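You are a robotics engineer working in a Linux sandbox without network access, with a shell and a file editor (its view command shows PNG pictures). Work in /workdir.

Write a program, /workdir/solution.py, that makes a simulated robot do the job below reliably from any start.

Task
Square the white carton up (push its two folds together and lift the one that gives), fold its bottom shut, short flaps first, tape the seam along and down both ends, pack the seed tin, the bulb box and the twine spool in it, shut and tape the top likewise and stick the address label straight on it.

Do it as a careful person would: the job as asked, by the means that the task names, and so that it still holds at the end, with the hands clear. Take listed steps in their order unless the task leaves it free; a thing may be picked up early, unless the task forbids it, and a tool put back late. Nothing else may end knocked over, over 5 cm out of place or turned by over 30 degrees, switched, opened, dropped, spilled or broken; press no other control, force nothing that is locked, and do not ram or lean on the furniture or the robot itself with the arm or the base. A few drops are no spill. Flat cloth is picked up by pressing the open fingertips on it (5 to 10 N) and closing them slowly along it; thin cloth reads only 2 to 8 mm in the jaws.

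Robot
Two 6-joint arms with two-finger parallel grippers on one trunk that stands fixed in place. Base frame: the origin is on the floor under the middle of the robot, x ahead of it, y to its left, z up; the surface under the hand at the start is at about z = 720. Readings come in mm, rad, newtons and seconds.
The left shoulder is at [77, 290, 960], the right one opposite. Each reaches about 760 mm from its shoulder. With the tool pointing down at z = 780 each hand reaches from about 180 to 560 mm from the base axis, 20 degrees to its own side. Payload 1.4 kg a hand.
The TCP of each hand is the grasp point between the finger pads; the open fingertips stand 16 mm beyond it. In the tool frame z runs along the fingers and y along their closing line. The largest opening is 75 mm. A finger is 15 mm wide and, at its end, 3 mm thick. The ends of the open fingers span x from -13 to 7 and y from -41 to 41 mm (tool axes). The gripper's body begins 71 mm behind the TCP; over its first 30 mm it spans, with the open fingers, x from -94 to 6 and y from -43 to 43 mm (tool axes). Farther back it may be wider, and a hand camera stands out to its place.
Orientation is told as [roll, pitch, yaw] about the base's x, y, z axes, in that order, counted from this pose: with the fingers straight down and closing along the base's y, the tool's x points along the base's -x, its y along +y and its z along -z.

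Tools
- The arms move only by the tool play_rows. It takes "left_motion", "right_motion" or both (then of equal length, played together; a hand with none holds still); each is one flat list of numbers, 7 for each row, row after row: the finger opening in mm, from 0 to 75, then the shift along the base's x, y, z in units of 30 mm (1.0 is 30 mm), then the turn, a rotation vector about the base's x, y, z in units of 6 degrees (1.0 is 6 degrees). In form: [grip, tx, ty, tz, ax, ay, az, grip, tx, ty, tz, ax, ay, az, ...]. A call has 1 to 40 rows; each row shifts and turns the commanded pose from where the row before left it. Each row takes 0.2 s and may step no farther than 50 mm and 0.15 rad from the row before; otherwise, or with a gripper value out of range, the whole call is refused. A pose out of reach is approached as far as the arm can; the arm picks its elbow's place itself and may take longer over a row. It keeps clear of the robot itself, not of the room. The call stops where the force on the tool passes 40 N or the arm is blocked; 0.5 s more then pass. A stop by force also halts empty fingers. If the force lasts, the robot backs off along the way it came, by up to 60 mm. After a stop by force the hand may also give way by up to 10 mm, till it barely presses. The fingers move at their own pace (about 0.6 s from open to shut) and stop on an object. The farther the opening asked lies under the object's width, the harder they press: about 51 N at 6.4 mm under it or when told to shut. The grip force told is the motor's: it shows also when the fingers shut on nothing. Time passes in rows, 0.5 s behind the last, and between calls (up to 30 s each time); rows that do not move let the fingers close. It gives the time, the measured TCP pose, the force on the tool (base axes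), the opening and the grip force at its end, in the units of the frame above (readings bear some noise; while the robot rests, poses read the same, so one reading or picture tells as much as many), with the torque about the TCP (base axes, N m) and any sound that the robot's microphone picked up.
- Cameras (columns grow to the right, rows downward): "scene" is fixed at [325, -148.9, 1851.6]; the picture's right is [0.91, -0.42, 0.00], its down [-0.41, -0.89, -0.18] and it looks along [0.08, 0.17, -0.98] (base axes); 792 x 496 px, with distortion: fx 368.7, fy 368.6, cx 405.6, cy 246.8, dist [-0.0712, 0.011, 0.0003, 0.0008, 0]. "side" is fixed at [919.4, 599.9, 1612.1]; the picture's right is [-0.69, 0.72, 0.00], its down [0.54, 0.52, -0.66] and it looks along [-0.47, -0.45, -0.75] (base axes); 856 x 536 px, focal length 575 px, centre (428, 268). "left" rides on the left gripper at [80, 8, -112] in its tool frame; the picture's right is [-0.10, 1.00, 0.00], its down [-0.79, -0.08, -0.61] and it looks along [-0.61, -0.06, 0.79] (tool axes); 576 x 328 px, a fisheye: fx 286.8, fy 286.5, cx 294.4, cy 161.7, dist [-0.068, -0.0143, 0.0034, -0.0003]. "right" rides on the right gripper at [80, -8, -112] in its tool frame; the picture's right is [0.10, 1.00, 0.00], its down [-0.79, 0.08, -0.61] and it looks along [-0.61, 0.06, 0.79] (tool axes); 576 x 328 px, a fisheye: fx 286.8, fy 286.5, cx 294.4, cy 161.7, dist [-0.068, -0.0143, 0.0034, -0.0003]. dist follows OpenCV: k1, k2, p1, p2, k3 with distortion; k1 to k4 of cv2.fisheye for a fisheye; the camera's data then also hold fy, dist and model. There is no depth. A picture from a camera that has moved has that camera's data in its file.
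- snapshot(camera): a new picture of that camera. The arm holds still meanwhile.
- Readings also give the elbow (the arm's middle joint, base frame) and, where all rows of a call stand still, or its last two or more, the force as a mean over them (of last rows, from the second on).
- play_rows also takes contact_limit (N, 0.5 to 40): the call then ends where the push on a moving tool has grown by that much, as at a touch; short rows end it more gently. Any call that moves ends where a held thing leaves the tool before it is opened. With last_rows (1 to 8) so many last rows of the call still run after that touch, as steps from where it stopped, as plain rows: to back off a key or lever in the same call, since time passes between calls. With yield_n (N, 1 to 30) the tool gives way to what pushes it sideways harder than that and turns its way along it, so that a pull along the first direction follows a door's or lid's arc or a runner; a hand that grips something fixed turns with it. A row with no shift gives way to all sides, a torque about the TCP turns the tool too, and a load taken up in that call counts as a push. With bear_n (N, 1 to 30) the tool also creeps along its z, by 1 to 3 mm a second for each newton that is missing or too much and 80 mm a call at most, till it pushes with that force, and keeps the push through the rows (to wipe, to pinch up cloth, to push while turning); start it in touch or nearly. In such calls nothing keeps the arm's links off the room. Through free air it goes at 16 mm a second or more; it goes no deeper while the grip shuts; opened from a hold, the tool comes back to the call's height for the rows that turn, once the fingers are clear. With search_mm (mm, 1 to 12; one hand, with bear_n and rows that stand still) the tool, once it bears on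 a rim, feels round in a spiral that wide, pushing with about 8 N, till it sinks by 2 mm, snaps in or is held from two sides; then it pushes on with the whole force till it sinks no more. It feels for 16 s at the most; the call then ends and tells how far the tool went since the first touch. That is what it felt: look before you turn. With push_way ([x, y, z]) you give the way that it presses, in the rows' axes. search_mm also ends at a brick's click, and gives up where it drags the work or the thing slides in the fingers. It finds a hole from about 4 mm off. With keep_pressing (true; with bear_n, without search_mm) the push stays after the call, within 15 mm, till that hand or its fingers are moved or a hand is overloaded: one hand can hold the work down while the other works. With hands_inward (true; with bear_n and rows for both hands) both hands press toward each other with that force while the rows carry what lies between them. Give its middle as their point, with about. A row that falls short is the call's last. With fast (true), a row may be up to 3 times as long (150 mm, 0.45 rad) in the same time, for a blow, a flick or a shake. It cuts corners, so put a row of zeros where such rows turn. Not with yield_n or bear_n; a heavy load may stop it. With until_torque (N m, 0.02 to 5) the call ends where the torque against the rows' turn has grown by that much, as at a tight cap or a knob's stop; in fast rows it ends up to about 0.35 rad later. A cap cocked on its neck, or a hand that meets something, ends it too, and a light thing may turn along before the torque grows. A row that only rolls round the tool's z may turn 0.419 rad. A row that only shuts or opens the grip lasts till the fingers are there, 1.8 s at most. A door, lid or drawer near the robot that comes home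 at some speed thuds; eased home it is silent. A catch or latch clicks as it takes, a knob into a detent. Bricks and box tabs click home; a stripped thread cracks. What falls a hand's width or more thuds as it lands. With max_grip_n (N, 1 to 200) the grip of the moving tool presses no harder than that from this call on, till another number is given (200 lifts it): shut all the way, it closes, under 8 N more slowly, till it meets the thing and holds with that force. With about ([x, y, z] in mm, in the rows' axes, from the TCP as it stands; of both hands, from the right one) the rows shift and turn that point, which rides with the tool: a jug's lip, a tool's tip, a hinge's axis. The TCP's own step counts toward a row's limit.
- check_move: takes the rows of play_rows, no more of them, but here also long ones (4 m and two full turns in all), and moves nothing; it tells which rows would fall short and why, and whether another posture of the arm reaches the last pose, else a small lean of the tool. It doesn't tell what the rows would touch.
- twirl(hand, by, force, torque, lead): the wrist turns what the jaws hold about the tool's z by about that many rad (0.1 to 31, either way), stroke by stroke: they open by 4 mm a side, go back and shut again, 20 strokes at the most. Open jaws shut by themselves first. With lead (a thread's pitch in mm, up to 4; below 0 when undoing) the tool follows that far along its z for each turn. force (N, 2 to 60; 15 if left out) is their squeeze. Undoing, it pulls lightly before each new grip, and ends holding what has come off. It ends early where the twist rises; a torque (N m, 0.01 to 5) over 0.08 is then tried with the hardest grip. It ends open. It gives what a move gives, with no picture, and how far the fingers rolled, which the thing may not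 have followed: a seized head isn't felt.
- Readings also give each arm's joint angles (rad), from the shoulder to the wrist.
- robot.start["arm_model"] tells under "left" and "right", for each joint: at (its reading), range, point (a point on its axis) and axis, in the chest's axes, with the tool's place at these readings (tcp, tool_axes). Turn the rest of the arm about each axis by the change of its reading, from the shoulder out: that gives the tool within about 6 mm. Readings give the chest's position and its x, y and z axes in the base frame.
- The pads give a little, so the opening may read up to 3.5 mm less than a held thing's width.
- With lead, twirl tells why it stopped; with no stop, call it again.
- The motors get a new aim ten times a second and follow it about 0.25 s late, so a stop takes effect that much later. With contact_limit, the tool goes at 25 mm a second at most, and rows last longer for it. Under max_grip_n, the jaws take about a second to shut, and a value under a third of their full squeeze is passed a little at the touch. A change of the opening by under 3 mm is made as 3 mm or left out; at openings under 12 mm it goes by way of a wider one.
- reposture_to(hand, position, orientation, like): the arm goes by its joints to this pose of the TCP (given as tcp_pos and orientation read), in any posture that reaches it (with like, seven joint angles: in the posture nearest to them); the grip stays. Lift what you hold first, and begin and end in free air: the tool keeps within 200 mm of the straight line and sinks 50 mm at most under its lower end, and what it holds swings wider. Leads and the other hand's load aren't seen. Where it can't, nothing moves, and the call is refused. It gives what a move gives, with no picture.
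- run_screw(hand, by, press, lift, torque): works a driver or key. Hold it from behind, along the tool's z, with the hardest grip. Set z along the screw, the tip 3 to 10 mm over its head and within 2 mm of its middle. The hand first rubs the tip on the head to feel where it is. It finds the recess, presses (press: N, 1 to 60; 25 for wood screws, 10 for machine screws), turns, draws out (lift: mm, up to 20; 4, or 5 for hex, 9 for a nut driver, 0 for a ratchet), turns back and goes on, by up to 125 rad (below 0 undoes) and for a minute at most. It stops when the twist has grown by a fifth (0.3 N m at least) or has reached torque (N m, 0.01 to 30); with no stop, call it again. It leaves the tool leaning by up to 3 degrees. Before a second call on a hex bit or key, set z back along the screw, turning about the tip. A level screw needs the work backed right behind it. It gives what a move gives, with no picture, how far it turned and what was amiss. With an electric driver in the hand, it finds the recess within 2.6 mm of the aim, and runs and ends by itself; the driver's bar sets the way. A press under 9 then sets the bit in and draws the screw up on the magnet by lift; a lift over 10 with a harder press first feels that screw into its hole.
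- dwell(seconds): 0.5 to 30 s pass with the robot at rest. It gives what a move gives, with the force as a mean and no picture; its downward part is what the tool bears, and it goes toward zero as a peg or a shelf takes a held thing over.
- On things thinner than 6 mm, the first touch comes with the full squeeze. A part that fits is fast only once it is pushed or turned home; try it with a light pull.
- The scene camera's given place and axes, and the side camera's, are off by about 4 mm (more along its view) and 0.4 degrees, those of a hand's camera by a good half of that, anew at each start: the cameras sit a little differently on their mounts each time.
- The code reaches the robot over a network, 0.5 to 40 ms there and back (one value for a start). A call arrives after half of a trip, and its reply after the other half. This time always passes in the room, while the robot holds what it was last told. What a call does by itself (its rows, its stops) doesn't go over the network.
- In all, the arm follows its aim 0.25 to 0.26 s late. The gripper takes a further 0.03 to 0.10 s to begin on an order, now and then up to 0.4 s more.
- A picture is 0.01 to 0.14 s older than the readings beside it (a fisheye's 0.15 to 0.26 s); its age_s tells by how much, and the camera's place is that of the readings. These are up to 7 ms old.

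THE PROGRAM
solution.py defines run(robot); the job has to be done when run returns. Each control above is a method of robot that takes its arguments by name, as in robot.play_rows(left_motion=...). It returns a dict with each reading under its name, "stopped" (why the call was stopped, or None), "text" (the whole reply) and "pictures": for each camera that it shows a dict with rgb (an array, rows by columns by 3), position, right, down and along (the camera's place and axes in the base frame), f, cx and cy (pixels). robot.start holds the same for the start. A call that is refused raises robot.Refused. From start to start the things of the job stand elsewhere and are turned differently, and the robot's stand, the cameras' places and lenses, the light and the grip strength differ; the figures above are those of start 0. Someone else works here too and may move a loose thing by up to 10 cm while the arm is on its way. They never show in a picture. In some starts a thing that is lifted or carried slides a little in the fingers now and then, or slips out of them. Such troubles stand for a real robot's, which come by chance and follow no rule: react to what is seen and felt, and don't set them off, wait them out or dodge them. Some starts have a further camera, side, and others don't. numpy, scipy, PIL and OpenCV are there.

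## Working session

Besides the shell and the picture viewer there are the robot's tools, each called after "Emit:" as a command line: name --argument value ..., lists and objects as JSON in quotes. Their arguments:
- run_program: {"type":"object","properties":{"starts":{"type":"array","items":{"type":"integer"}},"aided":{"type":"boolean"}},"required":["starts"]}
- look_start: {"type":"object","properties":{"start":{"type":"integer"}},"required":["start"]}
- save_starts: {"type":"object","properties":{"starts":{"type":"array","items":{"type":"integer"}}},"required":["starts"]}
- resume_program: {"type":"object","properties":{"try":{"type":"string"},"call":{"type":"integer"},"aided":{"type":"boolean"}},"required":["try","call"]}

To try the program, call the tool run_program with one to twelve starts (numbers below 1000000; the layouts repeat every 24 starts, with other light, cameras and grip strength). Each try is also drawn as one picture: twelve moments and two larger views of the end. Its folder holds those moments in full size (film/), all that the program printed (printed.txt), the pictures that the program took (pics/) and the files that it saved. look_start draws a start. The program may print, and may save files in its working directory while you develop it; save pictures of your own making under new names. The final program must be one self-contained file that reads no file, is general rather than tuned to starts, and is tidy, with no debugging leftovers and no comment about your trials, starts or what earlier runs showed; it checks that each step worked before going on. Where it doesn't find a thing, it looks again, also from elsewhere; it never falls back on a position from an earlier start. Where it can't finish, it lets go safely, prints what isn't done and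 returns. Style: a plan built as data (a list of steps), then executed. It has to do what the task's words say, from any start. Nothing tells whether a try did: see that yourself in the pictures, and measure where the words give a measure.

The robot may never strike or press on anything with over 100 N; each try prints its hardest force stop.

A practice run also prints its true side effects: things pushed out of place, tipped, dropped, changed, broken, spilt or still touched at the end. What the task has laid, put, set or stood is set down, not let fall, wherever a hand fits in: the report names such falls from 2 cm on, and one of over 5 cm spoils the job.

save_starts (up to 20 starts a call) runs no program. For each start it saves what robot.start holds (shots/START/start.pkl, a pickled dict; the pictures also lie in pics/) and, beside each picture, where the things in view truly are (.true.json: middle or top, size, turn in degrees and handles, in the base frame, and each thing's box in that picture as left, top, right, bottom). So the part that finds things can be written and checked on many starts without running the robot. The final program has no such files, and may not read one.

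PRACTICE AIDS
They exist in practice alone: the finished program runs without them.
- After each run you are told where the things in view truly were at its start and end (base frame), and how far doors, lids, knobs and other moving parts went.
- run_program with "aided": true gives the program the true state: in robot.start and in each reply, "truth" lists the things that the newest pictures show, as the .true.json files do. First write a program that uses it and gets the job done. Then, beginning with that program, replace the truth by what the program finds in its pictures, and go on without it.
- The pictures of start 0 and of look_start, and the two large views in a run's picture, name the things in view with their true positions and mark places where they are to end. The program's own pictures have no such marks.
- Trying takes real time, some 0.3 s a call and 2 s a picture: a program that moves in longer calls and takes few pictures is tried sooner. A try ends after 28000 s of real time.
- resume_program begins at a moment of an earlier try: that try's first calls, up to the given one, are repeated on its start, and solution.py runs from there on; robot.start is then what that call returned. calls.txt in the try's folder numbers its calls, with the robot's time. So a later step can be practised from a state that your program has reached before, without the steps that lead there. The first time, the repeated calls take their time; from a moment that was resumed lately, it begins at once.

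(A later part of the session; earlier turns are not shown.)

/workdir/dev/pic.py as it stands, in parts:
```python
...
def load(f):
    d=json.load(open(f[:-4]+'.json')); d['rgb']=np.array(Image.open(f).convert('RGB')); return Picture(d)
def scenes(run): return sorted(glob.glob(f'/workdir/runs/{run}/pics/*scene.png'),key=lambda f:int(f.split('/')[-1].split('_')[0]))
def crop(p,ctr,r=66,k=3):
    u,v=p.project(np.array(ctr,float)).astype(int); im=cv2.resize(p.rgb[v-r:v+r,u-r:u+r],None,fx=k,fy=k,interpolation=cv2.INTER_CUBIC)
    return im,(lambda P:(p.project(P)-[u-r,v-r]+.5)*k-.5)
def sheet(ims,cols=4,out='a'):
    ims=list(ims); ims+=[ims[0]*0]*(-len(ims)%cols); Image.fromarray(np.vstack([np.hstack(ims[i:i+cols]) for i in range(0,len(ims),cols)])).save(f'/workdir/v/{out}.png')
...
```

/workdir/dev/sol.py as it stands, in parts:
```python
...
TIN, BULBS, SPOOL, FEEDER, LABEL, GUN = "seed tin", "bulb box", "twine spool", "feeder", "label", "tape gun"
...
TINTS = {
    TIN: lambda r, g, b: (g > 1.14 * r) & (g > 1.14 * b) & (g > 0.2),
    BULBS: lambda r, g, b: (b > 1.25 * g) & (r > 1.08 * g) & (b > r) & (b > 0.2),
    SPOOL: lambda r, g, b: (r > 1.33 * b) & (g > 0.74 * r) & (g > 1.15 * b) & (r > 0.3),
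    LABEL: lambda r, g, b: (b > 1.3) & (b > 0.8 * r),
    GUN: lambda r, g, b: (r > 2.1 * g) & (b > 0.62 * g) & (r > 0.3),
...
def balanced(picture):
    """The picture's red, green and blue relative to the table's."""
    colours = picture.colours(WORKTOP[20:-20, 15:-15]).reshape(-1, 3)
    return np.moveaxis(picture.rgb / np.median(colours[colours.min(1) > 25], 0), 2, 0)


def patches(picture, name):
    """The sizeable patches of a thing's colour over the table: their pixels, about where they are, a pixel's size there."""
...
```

Emit:
run_program --starts '[24,25,27,33,37,38,39,40,41,42,43,47]' --aided true

```text
start 24: the program ran to its end; ended at 1628 s after 641 calls; force stops 0; side effects: none; picture: runs/094_start24/film.png
truly, at the start (base frame, mm): white carton middle [476.0, 57.0, 722.0], turned -87.0 degrees; seed tin middle [485.0, -249.0, 734.0], turned 23.0 degrees; white carton inside top [432.0, 54.0, 798.0], turned -87.0 degrees; bulb box middle [499.0, -374.0, 740.0], turned 75.0 degrees; twine spool middle [468.0, 494.0, 740.0], turned 86.0 degrees; address label middle [682.0, -255.0, 795.0], turned -96.0 degrees; white carton left bottom flap middle [390.0, 82.0, 728.0], turned to 0.0 degrees (shut 90.0, open 0.0); white carton front bottom flap middle [388.0, 52.0, 722.0], turned to 0.0 degrees (shut 90.0, open 0.0); white carton left wall middle [475.0, 87.0, 728.0], turned to 2.0 degrees (shut 90.0, open 0.0); white carton left top flap middle [560.0, 91.0, 728.0], turned to 0.0 degrees (shut 90.0, open 0.0); white carton front top flap middle [565.0, 61.0, 722.0], turned to 0.0 degrees (shut 90.0, open 0.0); white carton back bottom flap middle [395.0, -98.0, 731.0], turned to 0.0 degrees (shut 90.0, open 0.0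); white carton back wall middle [484.0, -93.0, 731.0], turned to 178.0 degrees (shut 90.0, open 0.0); white carton right bottom flap middle [400.0, -127.0, 724.0], turned to -0.0 degrees (shut 90.0, open 0.0); white carton right wall middle [485.0, -123.0, 724.0], turned to 2.0 degrees (shut 90.0, open 0.0); white carton back top flap middle [572.0, -89.0, 731.0], turned to 0.0 degrees (shut 90.0, open 0.0)
truly, at the end (base frame, mm): white carton middle [544.0, -50.0, 772.0], turned -134.0 degrees; seed tin middle [491.0, 64.0, 741.0], turned -133.0 degrees; white carton inside top [490.0, 4.0, 728.0], turned -134.0 degrees; twine spool middle [469.0, -36.0, 747.0], turned 30.0 degrees; address label middle [517.0, -20.0, 825.0], turned -45.0 degrees
truly, parts that move: white carton left bottom flap turns from 90 (shut) to 0 (open) degrees: 0 at the start, -0.9 to 110.8 on the way, 89.7 at the end; white carton front bottom flap turns from 90 (shut) to 0 (open) degrees: 0 at the start, -2.9 to 90.3 on the way, 90 at the end; white carton left wall turns from 90 (shut) to 0 (open) degrees: 2 at the start, 2 to 135 on the way, 89.6 at the end; white carton left top flap turns from 90 (shut) to 0 (open) degrees: 0 at the start, -0.5 to 104 on the way, 89.9 at the end; white carton front top flap turns from 90 (shut) to 0 (open) degrees: 0 at the start, -2.1 to 90.3 on the way, 90.3 at the end; white carton back bottom flap turns from 90 (shut) to 0 (open) degrees: 0 at the start, -3.4 to 90.3 on the way, 90 at the end; white carton back wall turns from 90 (shut) to 0 (open) degrees: 178 at the start, 45 to 178 on the way, 90.4 at the end; white carton right bottom flap turns from 90 (shut) to 0 (open) degrees: -0 at the start, -0.4 to 106.3 on the way, 89.7 at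 the end

start 25: the program ran to its end; ended at 1531 s after 627 calls; force stops 0; side effects: none; picture: runs/094_start25/film.png
truly, at the start (base frame, mm): white carton middle [498.0, 91.0, 722.0], turned -101.0 degrees; seed tin middle [368.0, -335.0, 734.0], turned -170.0 degrees; white carton inside top [454.0, 100.0, 798.0], turned -101.0 degrees; bulb box middle [335.0, -456.0, 740.0], turned -159.0 degrees; twine spool middle [312.0, 447.0, 740.0], turned -155.0 degrees; address label middle [505.0, -320.0, 795.0], turned -90.0 degrees; red tape gun middle [464.0, 304.0, 749.0], turned 10.0 degrees; label feeder middle [531.0, -320.0, 757.0], turned -90.0 degrees; white carton left bottom flap middle [420.0, 137.0, 728.0], turned to 0.0 degrees (shut 90.0, open 0.0)
truly, at the end (base frame, mm): white carton middle [555.0, -42.0, 772.0], turned -133.0 degrees; twine spool middle [478.0, -32.0, 747.0], turned -105.0 degrees; address label middle [505.0, -320.0, 795.0], turned -90.0 degrees
truly, parts that move: white carton left bottom flap turns from 90 (shut) to 0 (open) degrees: 0 at the start, -2.3 to 113.1 on the way, 89.7 at the end; white carton left wall turns from 90 (shut) to 0 (open) degrees: 2 at the start, 2 to 135 on the way, 89.6 at the end; white carton front bottom flap turns from 90 (shut) to 0 (open) degrees: 0 at the start, -4.1 to 90.3 on the way, 90 at the end; white carton left top flap turns from 90 (shut) to 0 (open) degrees: 0 at the start, -0.9 to 106 on the way, 90 at the end; white carton front top flap turns from 90 (shut) to 0 (open) degrees: 0 at the start, -0.6 to 90.3 on the way, 90.3 at the end; white carton back wall turns from 90 (shut) to 0 (open) degrees: 178 at the start, 45 to 178 on the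 way, 90.4 at the end; white carton back bottom flap turns from 90 (shut) to 0 (open) degrees: 0 at the start, -5.3 to 90.3 on the way, 90 at the end; white carton back top flap turns from 90 (shut) to 0 (open) degrees: 0 at the start, -8.7 to 90.3 on the way, 90.3 at the end
Trying to fold the long bottom flaps: the flaps spring up too far.
Trying to tape the top: stopped in row 31 (left hand): the held thing left the tool; the commanded pose is now the measured one.
Trying to tape the top: the tape gun is not to be seen.
Trying to tape the top: the tape gun is not to be seen.
Trying to tape the top: the tape gun is not to be seen.
EXC 23 the tape gun is not to be seen

start 27: the program ran to its end; ended at 1568 s after 621 calls; force stops 0; side effects: none; picture: runs/094_start27/film.png
truly, at the start (base frame, mm): white carton middle [518.0, 13.0, 722.0], turned -97.0 degrees; seed tin middle [460.0, -340.0, 734.0], turned 32.0 degrees; white carton inside top [474.0, 19.0, 798.0], turned -97.0 degrees; bulb box middle [483.0, -466.0, 740.0], turned -84.0 degrees; twine spool middle [425.0, 387.0, 740.0], turned -47.0 degrees; address label middle [655.0, -378.0, 795.0], turned -118.0 degrees; white carton right bottom flap middle [411.0, -155.0, 724.0], turned to -0.0 degrees (shut 90.0, open 0.0); white carton back bottom flap middle [411.0, -124.0, 731.0], turned to 0.0 degrees (shut 90.0, open 0.0); white carton back wall middle [499.0, -136.0, 731.0], turned to 178.0 degrees (shut 90.0, open 0.0); white carton back top flap middle [587.0, -147.0, 731.0], turned to 0.0 degrees (shut 90.0, open 0.0); white carton left bottom flap middle [438.0, 54.0, 728.0], turned to 0.0 degrees (shut 90.0, open 0.0); white carton front bottom flap middle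 [430.0, 24.0, 722.0], turned to 0.0 degrees (shut 90.0, open 0.0); white carton left wall middle [522.0, 43.0, 728.0], turned to 2.0 degrees (shut 90.0, open 0.0); label feeder middle [678.0, -391.0, 757.0], turned -118.0 degrees; white carton front top flap middle [607.0, 1.0, 722.0], turned to 0.0 degrees (shut 90.0, open 0.0); white carton left top flap middle [607.0, 32.0, 728.0], turned to 0.0 degrees (shut 90.0, open 0.0)
truly, at the end (base frame, mm): white carton middle [543.0, -29.0, 772.0], turned -135.0 degrees; white carton inside top [488.0, 25.0, 728.0], turned -135.0 degrees; twine spool middle [473.0, -22.0, 747.0], turned -87.0 degrees; address label middle [512.0, 3.0, 825.0], turned -44.0 degrees
truly, parts that move: white carton right bottom flap turns from 90 (shut) to 0 (open) degrees: -0 at the start, -0.8 to 105.2 on the way, 89.7 at the end; white carton back bottom flap turns from 90 (shut) to 0 (open) degrees: 0 at the start, -3.1 to 90.3 on the way, 90 at the end; white carton back wall turns from 90 (shut) to 0 (open) degrees: 178 at the start, 45 to 178 on the way, 90.4 at the end; white carton back top flap turns from 90 (shut) to 0 (open) degrees: 0 at the start, -10.3 to 90.3 on the way, 90.2 at the end; white carton left bottom flap turns from 90 (shut) to 0 (open) degrees: 0 at the start, -0.9 to 109.6 on the way, 89.7 at the end; white carton front bottom flap turns from 90 (shut) to 0 (open) degrees: 0 at the start, -2.8 to 90.3 on the way, 90 at the end; white carton left wall turns from 90 (shut) to 0 (open) degrees: 2 at the start, 2 to 135 on the way, 89.6 at the end; white carton front top flap turns from 90 (shut) to 0 (open) degrees: 0 at the start, -0.2 to 90.3 on the way, 90.2 at the end

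start 33: the program ran to its end; ended at 1585 s after 621 calls; force stops 0; side effects: none; picture: runs/094_start33/film.png
truly, at the start (base frame, mm): white carton middle [463.0, 48.0, 722.0], turned -80.0 degrees; seed tin middle [467.0, -377.0, 734.0], turned -94.0 degrees; white carton inside top [419.0, 40.0, 798.0], turned -80.0 degrees; bulb box middle [556.0, -482.0, 740.0], turned -179.0 degrees; twine spool middle [499.0, 547.0, 740.0], turned 79.0 degrees; address label middle [635.0, -251.0, 795.0], turned -99.0 degrees; red tape gun middle [598.0, 292.0, 749.0], turned 7.0 degrees
truly, at the end (base frame, mm): seed tin middle [491.0, 65.0, 741.0], turned -133.0 degrees; white carton inside top [487.0, 7.0, 728.0], turned -136.0 degrees; bulb box middle [547.0, 8.0, 747.0], turned -137.0 degrees; twine spool middle [469.0, -37.0, 747.0], turned 0.0 degrees; address label middle [510.0, -16.0, 825.0], turned -46.0 degrees
truly, parts that move: white carton left top flap turns from 90 (shut) to 0 (open) degrees: 0 at the start, -0.7 to 106 on the way, 89.9 at the end; white carton left wall turns from 90 (shut) to 0 (open) degrees: 2 at the start, 2 to 135 on the way, 89.6 at the end; white carton front top flap turns from 90 (shut) to 0 (open) degrees: 0 at the start, -0.7 to 90.3 on the way, 90.2 at the end; white carton left bottom flap turns from 90 (shut) to 0 (open) degrees: 0 at the start, -0.4 to 111.4 on the way, 89.7 at the end; white carton front bottom flap turns from 90 (shut) to 0 (open) degrees: 0 at the start, -3 to 90.3 on the way, 90 at the end; white carton back top flap turns from 90 (shut) to 0 (open) degrees: 0 at the start, -14.1 to 90.3 on the way, 90.2 at the end; white carton back wall turns from 90 (shut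) to 0 (open) degrees: 178 at the start, 45 to 178 on the way, 90.4 at the end; white carton back bottom flap turns from 90 (shut) to 0 (open) degrees: 0 at the start, -3.3 to 90.3 on the way, 90 at the end

start 37: the program ran to its end; ended at 1193 s after 527 calls; force stops 0; side effects: gc twine was dropped, not set down; twine spool was let fall 9 cm into its place; picture: runs/094_start37/film.png
truly, at the start (base frame, mm): white carton middle [403.0, 0.0, 722.0], turned -92.0 degrees; seed tin middle [359.0, -512.0, 734.0], turned -133.0 degrees; white carton inside top [358.0, 2.0, 798.0], turned -92.0 degrees; bulb box middle [345.0, -626.0, 740.0], turned 168.0 degrees; twine spool middle [380.0, 401.0, 740.0], turned 134.0 degrees; address label middle [553.0, -380.0, 795.0], turned -79.0 degrees; red tape gun middle [442.0, 209.0, 749.0], turned 9.0 degrees; white carton left bottom flap middle [319.0, 33.0, 728.0], turned to 0.0 degrees (shut 90.0, open 0.0); white carton left wall middle [404.0, 31.0, 728.0], turned to 2.0 degrees (shut 90.0, open 0.0); white carton front bottom flap middle [314.0, 3.0, 722.0], turned to 0.0 degrees (shut 90.0, open 0.0)
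truly, at the end (base frame, mm): white carton middle [484.0, -86.0, 772.0], turned -140.0 degrees; seed tin middle [442.0, 28.0, 741.0], turned -141.0 degrees; white carton inside top [435.0, -27.0, 728.0], turned -140.0 degrees; bulb box middle [489.0, -35.0, 747.0], turned -140.0 degrees; twine spool middle [461.0, 389.0, 740.0], turned 146.0 degrees; address label middle [553.0, -380.0, 795.0], turned -79.0 degrees; red tape gun middle [483.0, 474.0, 749.0], turned -45.0 degrees
truly, parts that move: white carton left bottom flap turns from 90 (shut) to 0 (open) degrees: 0 at the start, -1.1 to 113.7 on the way, 89.8 at the end; white carton left wall turns from 90 (shut) to 0 (open) degrees: 2 at the start, 2 to 135 on the way, 89.5 at the end; white carton front bottom flap turns from 90 (shut) to 0 (open) degrees: 0 at the start, -3.2 to 90.3 on the way, 90.2 at the end; white carton left top flap turns from 90 (shut) to 0 (open) degrees: 0 at the start, -0.6 to 0 on the way, -0.1 at the end; white carton front top flap turns from 90 (shut) to 0 (open) degrees: 0 at the start, -0.2 to 9.5 on the way, 0.3 at the end; white carton back wall turns from 90 (shut) to 0 (open) degrees: 178 at the start, 45 to 178 on the way, 90.5 at the end; white carton back top flap turns from 90 (shut) to 0 (open) degrees: 0 at the start, -1.1 to 3.6 on the way, 0.1 at the end; white carton back bottom flap turns from 90 (shut) to 0 (open) degrees: 0 at the start, -4.2 to 90.3 on the way, 90.2 at the end
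Trying to lay the tape gun ready: stopped in row 14 (left hand): the held thing left the tool; the commanded pose is now the measured one.
Trying to lay the tape gun ready: a finger came down on the tape gun.
Trying to square the carton up: the carton did not open.
Trying to pack the twine spool: stopped in row 8 (left hand): the held thing left the tool; the commanded pose is now the measured one.
Trying to pack the twine spool: the twine spool is not to be seen.
Trying to pack the twine spool: the twine spool is not to be seen.
Trying to pack the twine spool: the twine spool is not to be seen.
EXC 18 the twine spool is not to be seen

start 38: the program ran to its end; ended at 1667 s after 684 calls; force stops 0; side effects: none; picture: runs/094_start38/film.png
truly, at the start (base frame, mm): white carton middle [491.0, 154.0, 722.0], turned -73.0 degrees; seed tin middle [431.0, -195.0, 734.0], turned -176.0 degrees; white carton inside top [449.0, 141.0, 798.0], turned -73.0 degrees; bulb box middle [476.0, -299.0, 740.0], turned 103.0 degrees; twine spool middle [468.0, 534.0, 740.0], turned 74.0 degrees; address label middle [591.0, -242.0, 795.0], turned -105.0 degrees; white carton left bottom flap middle [401.0, 159.0, 728.0], turned to 0.0 degrees (shut 90.0, open 0.0); white carton front bottom flap middle [406.0, 129.0, 722.0], turned to 0.0 degrees (shut 90.0, open 0.0); white carton left wall middle [483.0, 183.0, 728.0], turned to 2.0 degrees (shut 90.0, open 0.0); white carton back bottom flap middle [449.0, -15.0, 731.0], turned to 0.0 degrees (shut 90.0, open 0.0); white carton right bottom flap middle [462.0, -43.0, 724.0], turned to -0.0 degrees (shut 90.0, open 0.0); white carton left top flap middle [564.0, 207.0, 728.0], turned to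 0.0 degrees (shut 90.0, open 0.0); white carton back wall middle [534.0, 10.0, 731.0], turned to 178.0 degrees (shut 90.0, open 0.0); white carton front top flap middle [576.0, 180.0, 722.0], turned to 0.0 degrees (shut 90.0, open 0.0)
truly, at the end (base frame, mm): white carton middle [571.0, -30.0, 772.0], turned -132.0 degrees; address label middle [535.0, 0.0, 825.0], turned -43.0 degrees
truly, parts that move: white carton left bottom flap turns from 90 (shut) to 0 (open) degrees: 0 at the start, -0.6 to 113.2 on the way, 89.7 at the end; white carton front bottom flap turns from 90 (shut) to 0 (open) degrees: 0 at the start, -3.4 to 90.3 on the way, 90 at the end; white carton left wall turns from 90 (shut) to 0 (open) degrees: 2 at the start, 2 to 135 on the way, 89.7 at the end; white carton back bottom flap turns from 90 (shut) to 0 (open) degrees: 0 at the start, -4.4 to 90.3 on the way, 90 at the end; white carton right bottom flap turns from 90 (shut) to 0 (open) degrees: -0 at the start, -0.7 to 104.2 on the way, 89.7 at the end; white carton left top flap turns from 90 (shut) to 0 (open) degrees: 0 at the start, -1.3 to 108.6 on the way, 89.9 at the end; white carton back wall turns from 90 (shut) to 0 (open) degrees: 178 at the start, 45 to 178 on the way, 90.3 at the end; white carton front top flap turns from 90 (shut) to 0 (open) degrees: 0 at the start, -0.9 to 90.3 on the way, 90.2 at the end
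Trying to stick the label on: the label stayed on the feeder.

start 39: the program ran to its end; ended at 80 s after 82 calls; force stops 0; side effects: none; picture: runs/094_start39/film.png
truly, at the start (base frame, mm): seed tin middle [386.0, -279.0, 734.0], turned -1.0 degrees; white carton inside top [460.0, 63.0, 798.0], turned -108.0 degrees; bulb box middle [480.0, -520.0, 740.0], turned -143.0 degrees; twine spool middle [379.0, 464.0, 740.0], turned -179.0 degrees; address label middle [575.0, -276.0, 795.0], turned -105.0 degrees; red tape gun middle [513.0, 306.0, 749.0], turned 8.0 degrees; white carton left bottom flap middle [431.0, 104.0, 728.0], turned to 0.0 degrees (shut 90.0, open 0.0)
truly, at the end (base frame, mm): seed tin middle [386.0, -279.0, 734.0], turned -1.0 degrees; white carton inside top [460.0, 63.0, 798.0], turned -108.0 degrees; bulb box middle [480.0, -520.0, 740.0], turned -143.0 degrees; twine spool middle [379.0, 464.0, 740.0], turned -179.0 degrees; address label middle [575.0, -276.0, 795.0], turned -105.0 degrees
truly, parts that move: white carton left bottom flap turns from 90 (shut) to 0 (open) degrees: 0 at the start, 0 to 0 on the way, 0 at the end; white carton right wall turns from 90 (shut) to 0 (open) degrees: 2 at the start, 2 to 2 on the way, 2 at the end; white carton right bottom flap turns from 90 (shut) to 0 (open) degrees: -0 at the start, -0 to -0 on the way, -0 at the end
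Trying to find the things: the label is not to be seen.
Trying to find the things: the label is not to be seen.
Trying to find the things: the label is not to be seen.
Trying to find the things: the label is not to be seen.
EXC 0 the label is not to be seen

start 40: the program ran to its end; ended at 1557 s after 615 calls; force stops 0; side effects: none; picture: runs/094_start40/film.png
truly, at the start (base frame, mm): seed tin middle [374.0, -306.0, 734.0], turned 46.0 degrees; white carton inside top [358.0, 34.0, 798.0], turned -95.0 degrees; bulb box middle [465.0, -540.0, 740.0], turned 153.0 degrees; twine spool middle [395.0, 365.0, 740.0], turned 92.0 degrees; address label middle [527.0, -316.0, 795.0], turned -89.0 degrees; white carton left bottom flap middle [321.0, 68.0, 728.0], turned to 0.0 degrees (shut 90.0, open 0.0); white carton front bottom flap middle [314.0, 38.0, 722.0], turned to 0.0 degrees (shut 90.0, open 0.0); white carton left wall middle [405.0, 60.0, 728.0], turned to 2.0 degrees (shut 90.0, open 0.0); white carton left top flap middle [490.0, 53.0, 728.0], turned to 0.0 degrees (shut 90.0, open 0.0); white carton right wall middle [387.0, -149.0, 724.0], turned to 2.0 degrees (shut 90.0, open 0.0); white carton right bottom flap middle [302.0, -141.0, 724.0], turned to -0.0 degrees (shut 90.0, open 0.0); white carton back wall middle [389.0, -119.0, 731.0], turned to 178.0 degrees (shut 90.0, open 0.0); white carton front top flap middle [491.0, 23.0, 722.0], turned to 0.0 degrees (shut 90.0, open 0.0); white carton back bottom flap middle [301.0, -111.0, 731.0], turned to 0.0 degrees (shut 90.0, open 0.0); white carton right top flap middle [471.0, -156.0, 724.0], turned to -0.0 degrees (shut 90.0, open 0.0); white carton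 back top flap middle [478.0, -127.0, 731.0], turned to 0.0 degrees (shut 90.0, open 0.0)
truly, at the end (base frame, mm): white carton middle [529.0, -46.0, 772.0], turned -135.0 degrees; seed tin middle [477.0, 66.0, 741.0], turned 45.0 degrees; white carton inside top [475.0, 9.0, 728.0], turned -135.0 degrees; bulb box middle [535.0, 9.0, 747.0], turned -135.0 degrees; twine spool middle [458.0, -36.0, 747.0], turned 10.0 degrees; address label middle [498.0, -14.0, 825.0], turned -45.0 degrees
truly, parts that move: white carton left bottom flap turns from 90 (shut) to 0 (open) degrees: 0 at the start, -0.5 to 105.3 on the way, 89.7 at the end; white carton front bottom flap turns from 90 (shut) to 0 (open) degrees: 0 at the start, -2.6 to 90.3 on the way, 90 at the end; white carton left wall turns from 90 (shut) to 0 (open) degrees: 2 at the start, 2 to 135 on the way, 89.6 at the end; white carton left top flap turns from 90 (shut) to 0 (open) degrees: 0 at the start, -0.3 to 103.1 on the way, 89.9 at the end; white carton right wall turns from 90 (shut) to 0 (open) degrees: 2 at the start, 2 to 135 on the way, 89.6 at the end; white carton right bottom flap turns from 90 (shut) to 0 (open) degrees: -0 at the start, -1 to 114.1 on the way, 89.7 at the end; white carton back wall turns from 90 (shut) to 0 (open) degrees: 178 at the start, 45 to 178 on the way, 90.4 at the end; white carton front top flap turns from 90 (shut) to 0 (open) degrees: 0 at the start, -0.2 to 90.3 on the way, 90.2 at the end

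start 41: the program ran to its end; ended at 1634 s after 688 calls; force stops 1, the hardest at 90 N; side effects: none; picture: runs/094_start41/film.png
truly, at the start (base frame, mm): white carton middle [530.0, 75.0, 722.0], turned -90.0 degrees; seed tin middle [461.0, -280.0, 734.0], turned 97.0 degrees; white carton inside top [485.0, 75.0, 798.0], turned -90.0 degrees; bulb box middle [460.0, -417.0, 740.0], turned 90.0 degrees; twine spool middle [387.0, 478.0, 740.0], turned -53.0 degrees; address label middle [605.0, -320.0, 795.0], turned -90.0 degrees; white carton left bottom flap middle [445.0, 105.0, 728.0], turned to 0.0 degrees (shut 90.0, open 0.0); white carton front bottom flap middle [441.0, 75.0, 722.0], turned to 0.0 degrees (shut 90.0, open 0.0); white carton back bottom flap middle [441.0, -75.0, 731.0], turned to 0.0 degrees (shut 90.0, open 0.0); white carton back wall middle [530.0, -75.0, 731.0], turned to 178.0 degrees (shut 90.0, open 0.0); white carton left wall middle [530.0, 105.0, 728.0], turned to 2.0 degrees (shut 90.0, open 0.0); white carton back top flap middle [619.0, -75.0, 731.0], turned to 0.0 degrees (shut 90.0, open 0.0); white carton left top flap middle [615.0, 105.0, 728.0], turned to 0.0 degrees (shut 90.0, open 0.0); label feeder middle [631.0, -320.0, 757.0], turned -90.0 degrees; white carton front top flap middle [619.0, 75.0, 722.0], turned to 0.0 degrees (shut 90.0, open 0.0); red tape gun middle [564.0, 304.0, 749.0], turned 10.0 degrees
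truly, at the end (base frame, mm): white carton middle [662.0, 425.0, 772.0], turned -56.0 degrees; white carton inside top [598.0, 382.0, 728.0], turned -56.0 degrees; bulb box middle [607.0, 437.0, 747.0], turned 125.0 degrees; twine spool middle [634.0, 346.0, 747.0], turned 2.0 degrees; address label middle [605.0, -320.0, 795.0], turned -90.0 degrees; white carton left top flap middle [560.0, 439.0, 821.0], turned to 87.3 degrees (shut 90.0, open 0.0); white carton left wall middle [539.0, 471.0, 772.0], turned to 89.7 degrees (shut 90.0, open 0.0); white carton back top flap middle [560.0, 356.0, 847.0], turned to 52.0 degrees (shut 90.0, open 0.0); white carton back wall middle [535.0, 339.0, 772.0], turned to 90.3 degrees (shut 90.0, open 0.0)
truly, parts that move: white carton left bottom flap turns from 90 (shut) to 0 (open) degrees: 0 at the start, -0.6 to 113.7 on the way, 89.7 at the end; white carton front bottom flap turns from 90 (shut) to 0 (open) degrees: 0 at the start, -3.7 to 90.3 on the way, 90 at the end; white carton back bottom flap turns from 90 (shut) to 0 (open) degrees: 0 at the start, -4.5 to 90.3 on the way, 90 at the end; white carton back wall turns from 90 (shut) to 0 (open) degrees: 178 at the start, 45 to 178 on the way, 90.3 at the end; white carton left wall turns from 90 (shut) to 0 (open) degrees: 2 at the start, 2 to 135 on the way, 89.7 at the end; white carton back top flap turns from 90 (shut) to 0 (open) degrees: 0 at the start, -10.8 to 90.3 on the way, 52 at the end; white carton left top flap turns from 90 (shut) to 0 (open) degrees: 0 at the start, -0.6 to 107.2 on the way, 87.3 at the end; white carton front top flap turns from 90 (shut) to 0 (open) degrees: 0 at the start, -0.5 to 90.4 on the way, 51.9 at the end
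Trying to pack the seed tin: the seed tin is not in the fingers.
Trying to pack the twine spool: stopped in row 6 (left hand): the held thing left the tool; the commanded pose is now the measured one.
Trying to tape the top: stopped in row 1 (left hand): the force on the tool passed its limit at 90 N (the readings are from after the stop); the commanded pose is now the measured one.
Trying to tape the top: the tape gun is not to be seen.
Trying to tape the top: the tape gun is not to be seen.
Trying to tape the top: the tape gun is not to be seen.
EXC 23 the tape gun is not to be seen

start 42: the program ran to its end; ended at 1680 s after 666 calls; force stops 0; side effects: none; picture: runs/094_start42/film.png
truly, at the start (base frame, mm): white carton middle [523.0, 61.0, 722.0], turned -117.0 degrees; seed tin middle [384.0, -275.0, 734.0], turned 5.0 degrees; white carton inside top [483.0, 81.0, 798.0], turned -117.0 degrees; bulb box middle [438.0, -444.0, 740.0], turned -64.0 degrees; twine spool middle [426.0, 423.0, 740.0], turned -83.0 degrees; address label middle [549.0, -276.0, 795.0], turned -106.0 degrees; white carton right bottom flap middle [367.0, -62.0, 724.0], turned to -0.0 degrees (shut 90.0, open 0.0); white carton back bottom flap middle [376.0, -33.0, 731.0], turned to 0.0 degrees (shut 90.0, open 0.0); white carton back wall middle [456.0, -73.0, 731.0], turned to 178.0 degrees (shut 90.0, open 0.0); white carton back top flap middle [535.0, -113.0, 731.0], turned to 0.0 degrees (shut 90.0, open 0.0); label feeder middle [574.0, -283.0, 757.0], turned -106.0 degrees; white carton front bottom flap middle [444.0, 101.0, 722.0], turned to 0.0 degrees (shut 90.0, open 0.0); white carton left bottom flap middle [461.0, 126.0, 728.0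], turned to 0.0 degrees (shut 90.0, open 0.0); red tape gun middle [565.0, 283.0, 749.0], turned 4.0 degrees; white carton left wall middle [537.0, 88.0, 728.0], turned to 2.0 degrees (shut 90.0, open 0.0); white carton front top flap middle [602.0, 21.0, 722.0], turned to 0.0 degrees (shut 90.0, open 0.0)
truly, at the end (base frame, mm): white carton middle [543.0, -19.0, 772.0], turned -131.0 degrees; seed tin middle [484.0, 87.0, 741.0], turned 47.0 degrees; bulb box middle [547.0, 34.0, 747.0], turned 46.0 degrees; twine spool middle [470.0, -14.0, 747.0], turned -136.0 degrees; address label middle [509.0, 14.0, 825.0], turned -41.0 degrees
truly, parts that move: white carton right bottom flap turns from 90 (shut) to 0 (open) degrees: -0 at the start, -1.3 to 115.2 on the way, 89.7 at the end; white carton back bottom flap turns from 90 (shut) to 0 (open) degrees: 0 at the start, -2 to 90.3 on the way, 90 at the end; white carton back wall turns from 90 (shut) to 0 (open) degrees: 178 at the start, 45 to 178 on the way, 90.4 at the end; white carton back top flap turns from 90 (shut) to 0 (open) degrees: 0 at the start, -12.9 to 90.3 on the way, 90.2 at the end; white carton front bottom flap turns from 90 (shut) to 0 (open) degrees: 0 at the start, -2 to 90.3 on the way, 90 at the end; white carton left bottom flap turns from 90 (shut) to 0 (open) degrees: 0 at the start, -0.3 to 113.5 on the way, 89.7 at the end; white carton left wall turns from 90 (shut) to 0 (open) degrees: 2 at the start, 2 to 135 on the way, 89.6 at the end; white carton front top flap turns from 90 (shut) to 0 (open) degrees: 0 at the start, -0.8 to 90.3 on the way, 90.3 at the end
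Trying to lay the tape gun ready: stopped in row 8 (left hand): the held thing left the tool; the commanded pose is now the measured one.
Trying to pack the seed tin: a finger came down on the seed tin.

start 43: the program ran to its end; ended at 686 s after 327 calls; force stops 0; side effects: none; picture: runs/094_start43/film.png
truly, at the start (base frame, mm): white carton middle [504.0, 105.0, 722.0], turned -86.0 degrees; seed tin middle [418.0, -224.0, 734.0], turned -169.0 degrees; white carton inside top [460.0, 102.0, 798.0], turned -86.0 degrees; bulb box middle [420.0, -497.0, 740.0], turned 85.0 degrees; twine spool middle [372.0, 350.0, 740.0], turned 73.0 degrees; address label middle [603.0, -346.0, 795.0], turned -91.0 degrees; white carton left bottom flap middle [417.0, 129.0, 728.0], turned to 0.0 degrees (shut 90.0, open 0.0); white carton front bottom flap middle [416.0, 99.0, 722.0], turned to 0.0 degrees (shut 90.0, open 0.0); white carton back bottom flap middle [427.0, -51.0, 731.0], turned to 0.0 degrees (shut 90.0, open 0.0); white carton right bottom flap middle [433.0, -80.0, 724.0], turned to -0.0 degrees (shut 90.0, open 0.0); white carton left wall middle [502.0, 135.0, 728.0], turned to 2.0 degrees (shut 90.0, open 0.0); white carton back wall middle [515.0, -44.0, 731.0], turned to 178.0 degrees (shut 90.0, open 0.0); white carton right wall middle [517.0, -74.0, 724.0], turned to 2.0 degrees (shut 90.0, open 0.0); white carton left top flap middle [587.0, 141.0, 728.0], turned to 0.0 degrees (shut 90.0, open 0.0); white carton front top flap middle [593.0, 112.0, 722.0], turned to 0.0 degrees (shut 90.0, open 0.0); label feeder middle [629.0, -346.0, 757.0], turned -91.0 degrees
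truly, at the end (base frame, mm): white carton middle [432.0, 57.0, 846.0], turned -134.0 degrees; seed tin middle [413.0, -324.0, 734.0], turned 90.0 degrees; white carton inside top [487.0, 3.0, 891.0], turned -134.0 degrees; bulb box middle [420.0, -497.0, 740.0], turned 85.0 degrees; twine spool middle [372.0, 350.0, 740.0], turned 73.0 degrees; address label middle [603.0, -346.0, 795.0], turned -91.0 degrees; red tape gun middle [419.0, 465.0, 749.0], turned -30.0 degrees
truly, parts that move: white carton left bottom flap turns from 90 (shut) to 0 (open) degrees: 0 at the start, -0.6 to 113.1 on the way, 86.8 at the end; white carton front bottom flap turns from 90 (shut) to 0 (open) degrees: 0 at the start, -4.4 to 90.3 on the way, 44.4 at the end; white carton back bottom flap turns from 90 (shut) to 0 (open) degrees: 0 at the start, -5.1 to 90.3 on the way, 51.2 at the end; white carton right bottom flap turns from 90 (shut) to 0 (open) degrees: -0 at the start, -2.4 to 125.2 on the way, 87.4 at the end; white carton left wall turns from 90 (shut) to 0 (open) degrees: 2 at the start, 2 to 135 on the way, 89.5 at the end; white carton back wall turns from 90 (shut) to 0 (open) degrees: 178 at the start, 45 to 178 on the way, 90.5 at the end; white carton right wall turns from 90 (shut) to 0 (open) degrees: 2 at the start, 2 to 135 on the way, 89.5 at the end; white carton left top flap turns from 90 (shut) to 0 (open) degrees: 0 at the start, 0 to 0 on the way, 0 at the end
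Trying to tape the bottom: the tape gun is not to be seen.
Trying to tape the bottom: the tape gun is not to be seen.
Trying to tape the bottom: the tape gun is not to be seen.
Trying to tape the bottom: the tape gun is not to be seen.
EXC 13 the tape gun is not to be seen

start 47: the program ran to its end; ended at 1779 s after 728 calls; force stops 0; side effects: none; picture: runs/094_start47/film.png
truly, at the start (base frame, mm): seed tin middle [450.0, -228.0, 734.0], turned -32.0 degrees; white carton inside top [451.0, 101.0, 798.0], turned -83.0 degrees; bulb box middle [457.0, -389.0, 740.0], turned 77.0 degrees; twine spool middle [480.0, 551.0, 740.0], turned 27.0 degrees; address label middle [584.0, -275.0, 795.0], turned -66.0 degrees; red tape gun middle [556.0, 345.0, 749.0], turned 12.0 degrees; white carton left bottom flap middle [407.0, 126.0, 728.0], turned to 0.0 degrees (shut 90.0, open 0.0)
truly, at the end (base frame, mm): white carton middle [556.0, -21.0, 772.0], turned -132.0 degrees; address label middle [518.0, 13.0, 825.0], turned -43.0 degrees
truly, parts that move: white carton left bottom flap turns from 90 (shut) to 0 (open) degrees: 0 at the start, -0.5 to 113.6 on the way, 89.7 at the end; white carton left wall turns from 90 (shut) to 0 (open) degrees: 2 at the start, 2 to 135 on the way, 89.7 at the end; white carton left top flap turns from 90 (shut) to 0 (open) degrees: 0 at the start, -0.5 to 107.1 on the way, 89.8 at the end; white carton front top flap turns from 90 (shut) to 0 (open) degrees: 0 at the start, -3.6 to 90.3 on the way, 90.2 at the end; white carton front bottom flap turns from 90 (shut) to 0 (open) degrees: 0 at the start, -3 to 90.3 on the way, 90 at the end; white carton back wall turns from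 90 (shut) to 0 (open) degrees: 178 at the start, 45 to 178 on the way, 90.3 at the end; white carton back top flap turns from 90 (shut) to 0 (open) degrees: 0 at the start, -3 to 90.3 on the way, 90.1 at the end; white carton back bottom flap turns from 90 (shut) to 0 (open) degrees: 0 at the start, -4.1 to 90.3 on the way, 90 at the end
Trying to pack the twine spool: stopped in row 6 (left hand): the held thing left the tool; the commanded pose is now the measured one.
Trying to tape the top: stopped in row 5 (left hand): the held thing left the tool; the commanded pose is now the measured one.
```

```bash
cd /workdir/dev && cat > d10.py <<'EOF'
from pic import *
ims=[]
for run,name,ctr in (('094_start43',GUN,(419,465,740)),('094_start25',GUN,(430,380,740)),('094_start37',SPOOL,(461,389,740)),('094_start39',LABEL,(575,-276,790)),('094_start41',GUN,(520,420,740))):
    f=scenes(run)[-2]; p=load(f); r=45 if run[-2:] not in('25','41') else 90
    a=crop(p,ctr,r,135/r)[0]; m=TINTS[name](*balanced(p)); print(run,[(len(x[0]),x[1].round()) for x in patches(p,name)])
    p.rgb=p.rgb.copy(); p.rgb[m]=(0,255,255); ims.append(np.vstack([a,crop(p,ctr,r,135/r)[0]]))
sheet(ims,5)
EOF
python3 d10.py; for s in 25 37 41 42 47 38; do grep -E "TROUBLE|TEXT|RECOVER" ../runs/094_start$s/log.txt | grep -v "not to be seen" | sed -E "s/stopped in row/row/; s/; the commanded[^[]*//" | cut -c1-170; echo; done
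```

```text
094_start43 [(1244, array([430., 470., 745.]))]
094_start25 [(351, array([520., 550., 745.]))]
094_start37 [(722, array([490., 390., 745.]))]
094_start39 [(897, array([610.,  80., 745.])), (444, array([530., 120., 745.])), (750, array([420., 110., 745.]))]
094_start41 [(841, array([790., 390., 745.]))]
[219 513s] TROUBLE the flaps spring up too far ['fold_long_flaps:1654', 'press_flaps:1611']
[563 1461s] TEXT ['heard: thud']
[565 1463s] TROUBLE row 31 (left hand): the held thing left the tool['tape:1747', 'set_down:1304', 'go:1090', 'travel:635', 'move:584']

[76 114s] TROUBLE row 14 (left hand): the held thing left the tool['park_gun:1379', 'set_down:1304', 'go:1090', 'travel:635', 'move:584']
[94 138s] TROUBLE a finger came down on the tape gun ['park_gun:1378', 'take_gun:1342', 'close_on:1272']
[155 261s] TROUBLE the carton did not open ['square_up:1474']
[461 1092s] TROUBLE row 8 (left hand): the held thing left the tool['pack:1822', 'lower_into:1804', 'go:1090', 'travel:635', 'move:584']

[147 306s] TEXT ["right hand out of reach, approached as far as the arm can: row 1 (row 1: the arm can't take that pose from this posture; short by 0.0 mm and 0.07 rad)"]
[373 912s] TROUBLE the seed tin is not in the fingers ['pack:1821', 'pick:1298', 'close_on:1275']
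[440 1067s] TROUBLE row 6 (left hand): the held thing left the tool['pack:1821', 'pick:1298', 'close_on:1280', 'move:584']
[628 1568s] TROUBLE row 1 (left hand): the force on the tool passed its limit at 90 N (the readings ['tape:1747', 'set_down:1308', 'move:584']

[82 121s] TROUBLE row 8 (left hand): the held thing left the tool['park_gun:1379', 'set_down:1304', 'go:1090', 'travel:635', 'move:584']
[387 955s] TROUBLE a finger came down on the seed tin ['pack:1821', 'pick:1298', 'close_on:1272']

[433 1055s] TROUBLE row 6 (left hand): the held thing left the tool['pack:1821', 'pick:1298', 'close_on:1280', 'move:584']
[618 1548s] TROUBLE row 5 (left hand): the held thing left the tool['tape:1747', 'set_down:1305', 'move:584']
[664 1657s] TEXT ["left hand out of reach, approached as far as the arm can: row 1 (row 1: the arm can't take that pose from this posture; short by 0.0 mm and 0.052 rad)"

[645 1586s] TEXT ['the right wrist leant on something, up to 11 N']
[646 1589s] TEXT ['the right wrist leant on something, up to 11 N']
[647 1593s] TEXT ['the right wrist leant on something, up to 11 N']
[649 1596s] TROUBLE the label stayed on the feeder ['stick_label:1855']
```

View /workdir/v/a.png

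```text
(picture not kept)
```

```bash
cd /workdir && dev/tr 094_start41 575 630 | cut -c1-120; for s in 25 47; do echo; awk '/close_on 8/{s=""} / l \[/{match($0,/l \[[^w]*w[0-9]+/); t=substr($0,RSTART,RLENGTH); sub(/.*lag/,"",t); s=s" "$1":"t} END{print substr(s,1,900)}' <(awk -v n=$([ $s = 25 ] && echo 565 || echo 618) '$1<=n' runs/094_start$s/trace.txt) | tr -s ' ' | tr -d '.'; done
```

```text
575 press_flaps 30 l [224 533 993] lag[-2 -2 -1] a1 w0 r [225 -538 994] lag[-2 1 -1] a1 w0
581 take_gun 2 l [497 485 813] lag[2 4 5] a2 w60
582 close_on 3 l [502 487 763] lag[1 -1 0] a0 w60
584 close_on 4 l [502 488 762] lag[1 -1 1] a0 w60
586 close_on 5 l [503 486 734] lag[2 -2 -1] a0 w60
587 close_on 8 l [503 486 732] lag[2 -2 1] a0 w22
588 close_on 15 l [506 486 799] lag[-1 -1 -1] a1 w22
590 first_strip 7 r [432 -46 925] lag[1 4 2] a0 w75
591 first_strip 8 r [429 -47 885] lag[4 5 7] a1 w75
592 first_strip 9 r [430 -44 824] lag[3 2 1] a1 w36
594 first_strip 13 l [501 35 868] lag[-1 -3 8] a1 w22
595 first_strip 14 l [500 35 835] lag[0 -2 3] a0 w22
596 land_roller 1 l [501 36 827] lag[-1 -3 1] a1 w22
597 run_out 3 l [553 92 826] lag[4 2 1] a1 w22
598 run_out 4 l [573 109 824] lag[-1 1 5] a1 w22
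599 run_out 5 l [572 109 809] lag[-1 1 3] a0 w22
600 run_out 6 l [564 104 805] lag[4 1 6] a3 w22
601 run_out 7 l [566 102 761] lag[2 4 -1] a3 w22
602 run_out 8 l [571 106 767] lag[-3 0 -4] a2 w22
603 run_out 9 l [596 133 890] lag[-1 2 5] a1 w22
604 first_strip 17 r [427 -46 864] lag[6 4 6] a2 w36
605 whole_strip 6 r [501 -65 861] lag[-4 2 -2] a1 w0
606 touch 2 r [501 -70 823] lag[-4 7 1] a2 w0
608 whole_strip 9 l [446 -73 883] lag[0 -5 2] a1 w22
609 whole_strip 10 l [482 -17 797] lag[-24 -45 11] a8 w22
610 whole_strip 11 l [481 -15 809] lag[-23 -46 14] a8 w22
611 whole_strip 12 l [451 -60 822] lag[4 -4 11] a2 w22
612 whole_strip 13 l [474 -36 828] lag[1 -1 5] a1 w22
613 land_roller 1 l [456 -26 793] lag[18 -12 34] a6 w22
614 whole_strip 15 l [471 -1 791] lag[27 -4 27] a5 w22
615 run_out 3 l [574 113 800] lag[11 2 18] a4 w22
616 run_out 4 l [592 126 824] lag[5 8 -4] a1 w22
617 run_out 5 l [592 126 815] lag[5 8 -13] a2 w22
618 run_out 6 l [574 109 814] lag[20 20 -12] a5 w22
619 run_out 7 l [574 104 796] lag[20 25 -45] a8 w22
620 run_out 8 l [551 97 748] lag[43 32 6] a9 w22
621 run_out 9 l [616 161 880] lag[1 1 5] a1 w22
622 whole_strip 17 r [505 -70 872] lag[-8 7 2] a3 w0
623 set_down 2 l [553 475 849] lag[-46 18 -51] a13 w22
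624 set_down 3 l [554 477 845] lag[-47 16 -98] a16 w22
625 set_down 5 l [554 475 838] lag[-47 17 -107] a16 w22

 527:[ 1 -0 -1] a0 w22 528:[ 1 -2 4] a0 w22 534:[-3 -1 5] a1 w22 535:[ 1 -1 2] a0 w22 536:[-2 -2 -1] a2 w22 537:[4 3 3] a1 w22 538:[-1 1 2] a1 w22 539:[-1 1 1] a1 w22 540:[ 26 17 -15] a6 w22 541:[ 32 25 -62] a12 w22 542:[ 34 47 -62] a11 w22 543:[-3 1 -0] a1 w22 548:[3 2 1] a1 w22 549:[ 1 -5 6] a2 w22 550:[ 0 -5 7] a2 w22 551:[-1 -2 1] a1 w22 552:[-3 -1 -0] a1 w22 553:[-3 1 -4] a1 w22 554:[7 2 1] a1 w22 555:[4 1 5] a1 w22 556:[-1 -0 2] a1 w22 557:[-3 -1 -1] a1 w22 558:[ 30 19 -12] a6 w22 559:[ 35 27 -59] a13 w22 560:[ 38 47 -63] a12 w22 561:[-4 -3 -3] a1 w22

 579:[0 1 0] a0 w22 580:[2 0 6] a1 w22 586:[-0 -3 7] a1 w22 587:[ 0 -3 3] a1 w22 588:[-4 -2 -4] a2 w22 589:[8 5 2] a1 w22 590:[-0 2 6] a1 w22 591:[-2 -0 2] a1 w22 592:[-4 -2 7] a1 w22 593:[-5 -1 -1] a1 w22 594:[-3 -3 -5] a1 w22 595:[-6 1 0] a1 w22 600:[2 0 5] a1 w22 601:[-2 -6 6] a2 w22 602:[-2 -6 6] a2 w22 603:[-0 -2 5] a1 w22 604:[-3 -0 2] a1 w22 605:[-2 -0 -1] a1 w22 606:[5 4 0] a1 w22 607:[4 3 4] a1 w22 608:[-1 2 5] a0 w22 609:[-4 -1 1] a1 w22 610:[-7 -3 4] a2 w22 611:[-6 -2 0] a1 w22 612:[-6 -5 -5] a1 w22 613:[-6 0 1] a1 w22 615:[0 1 2] a1 w22
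```

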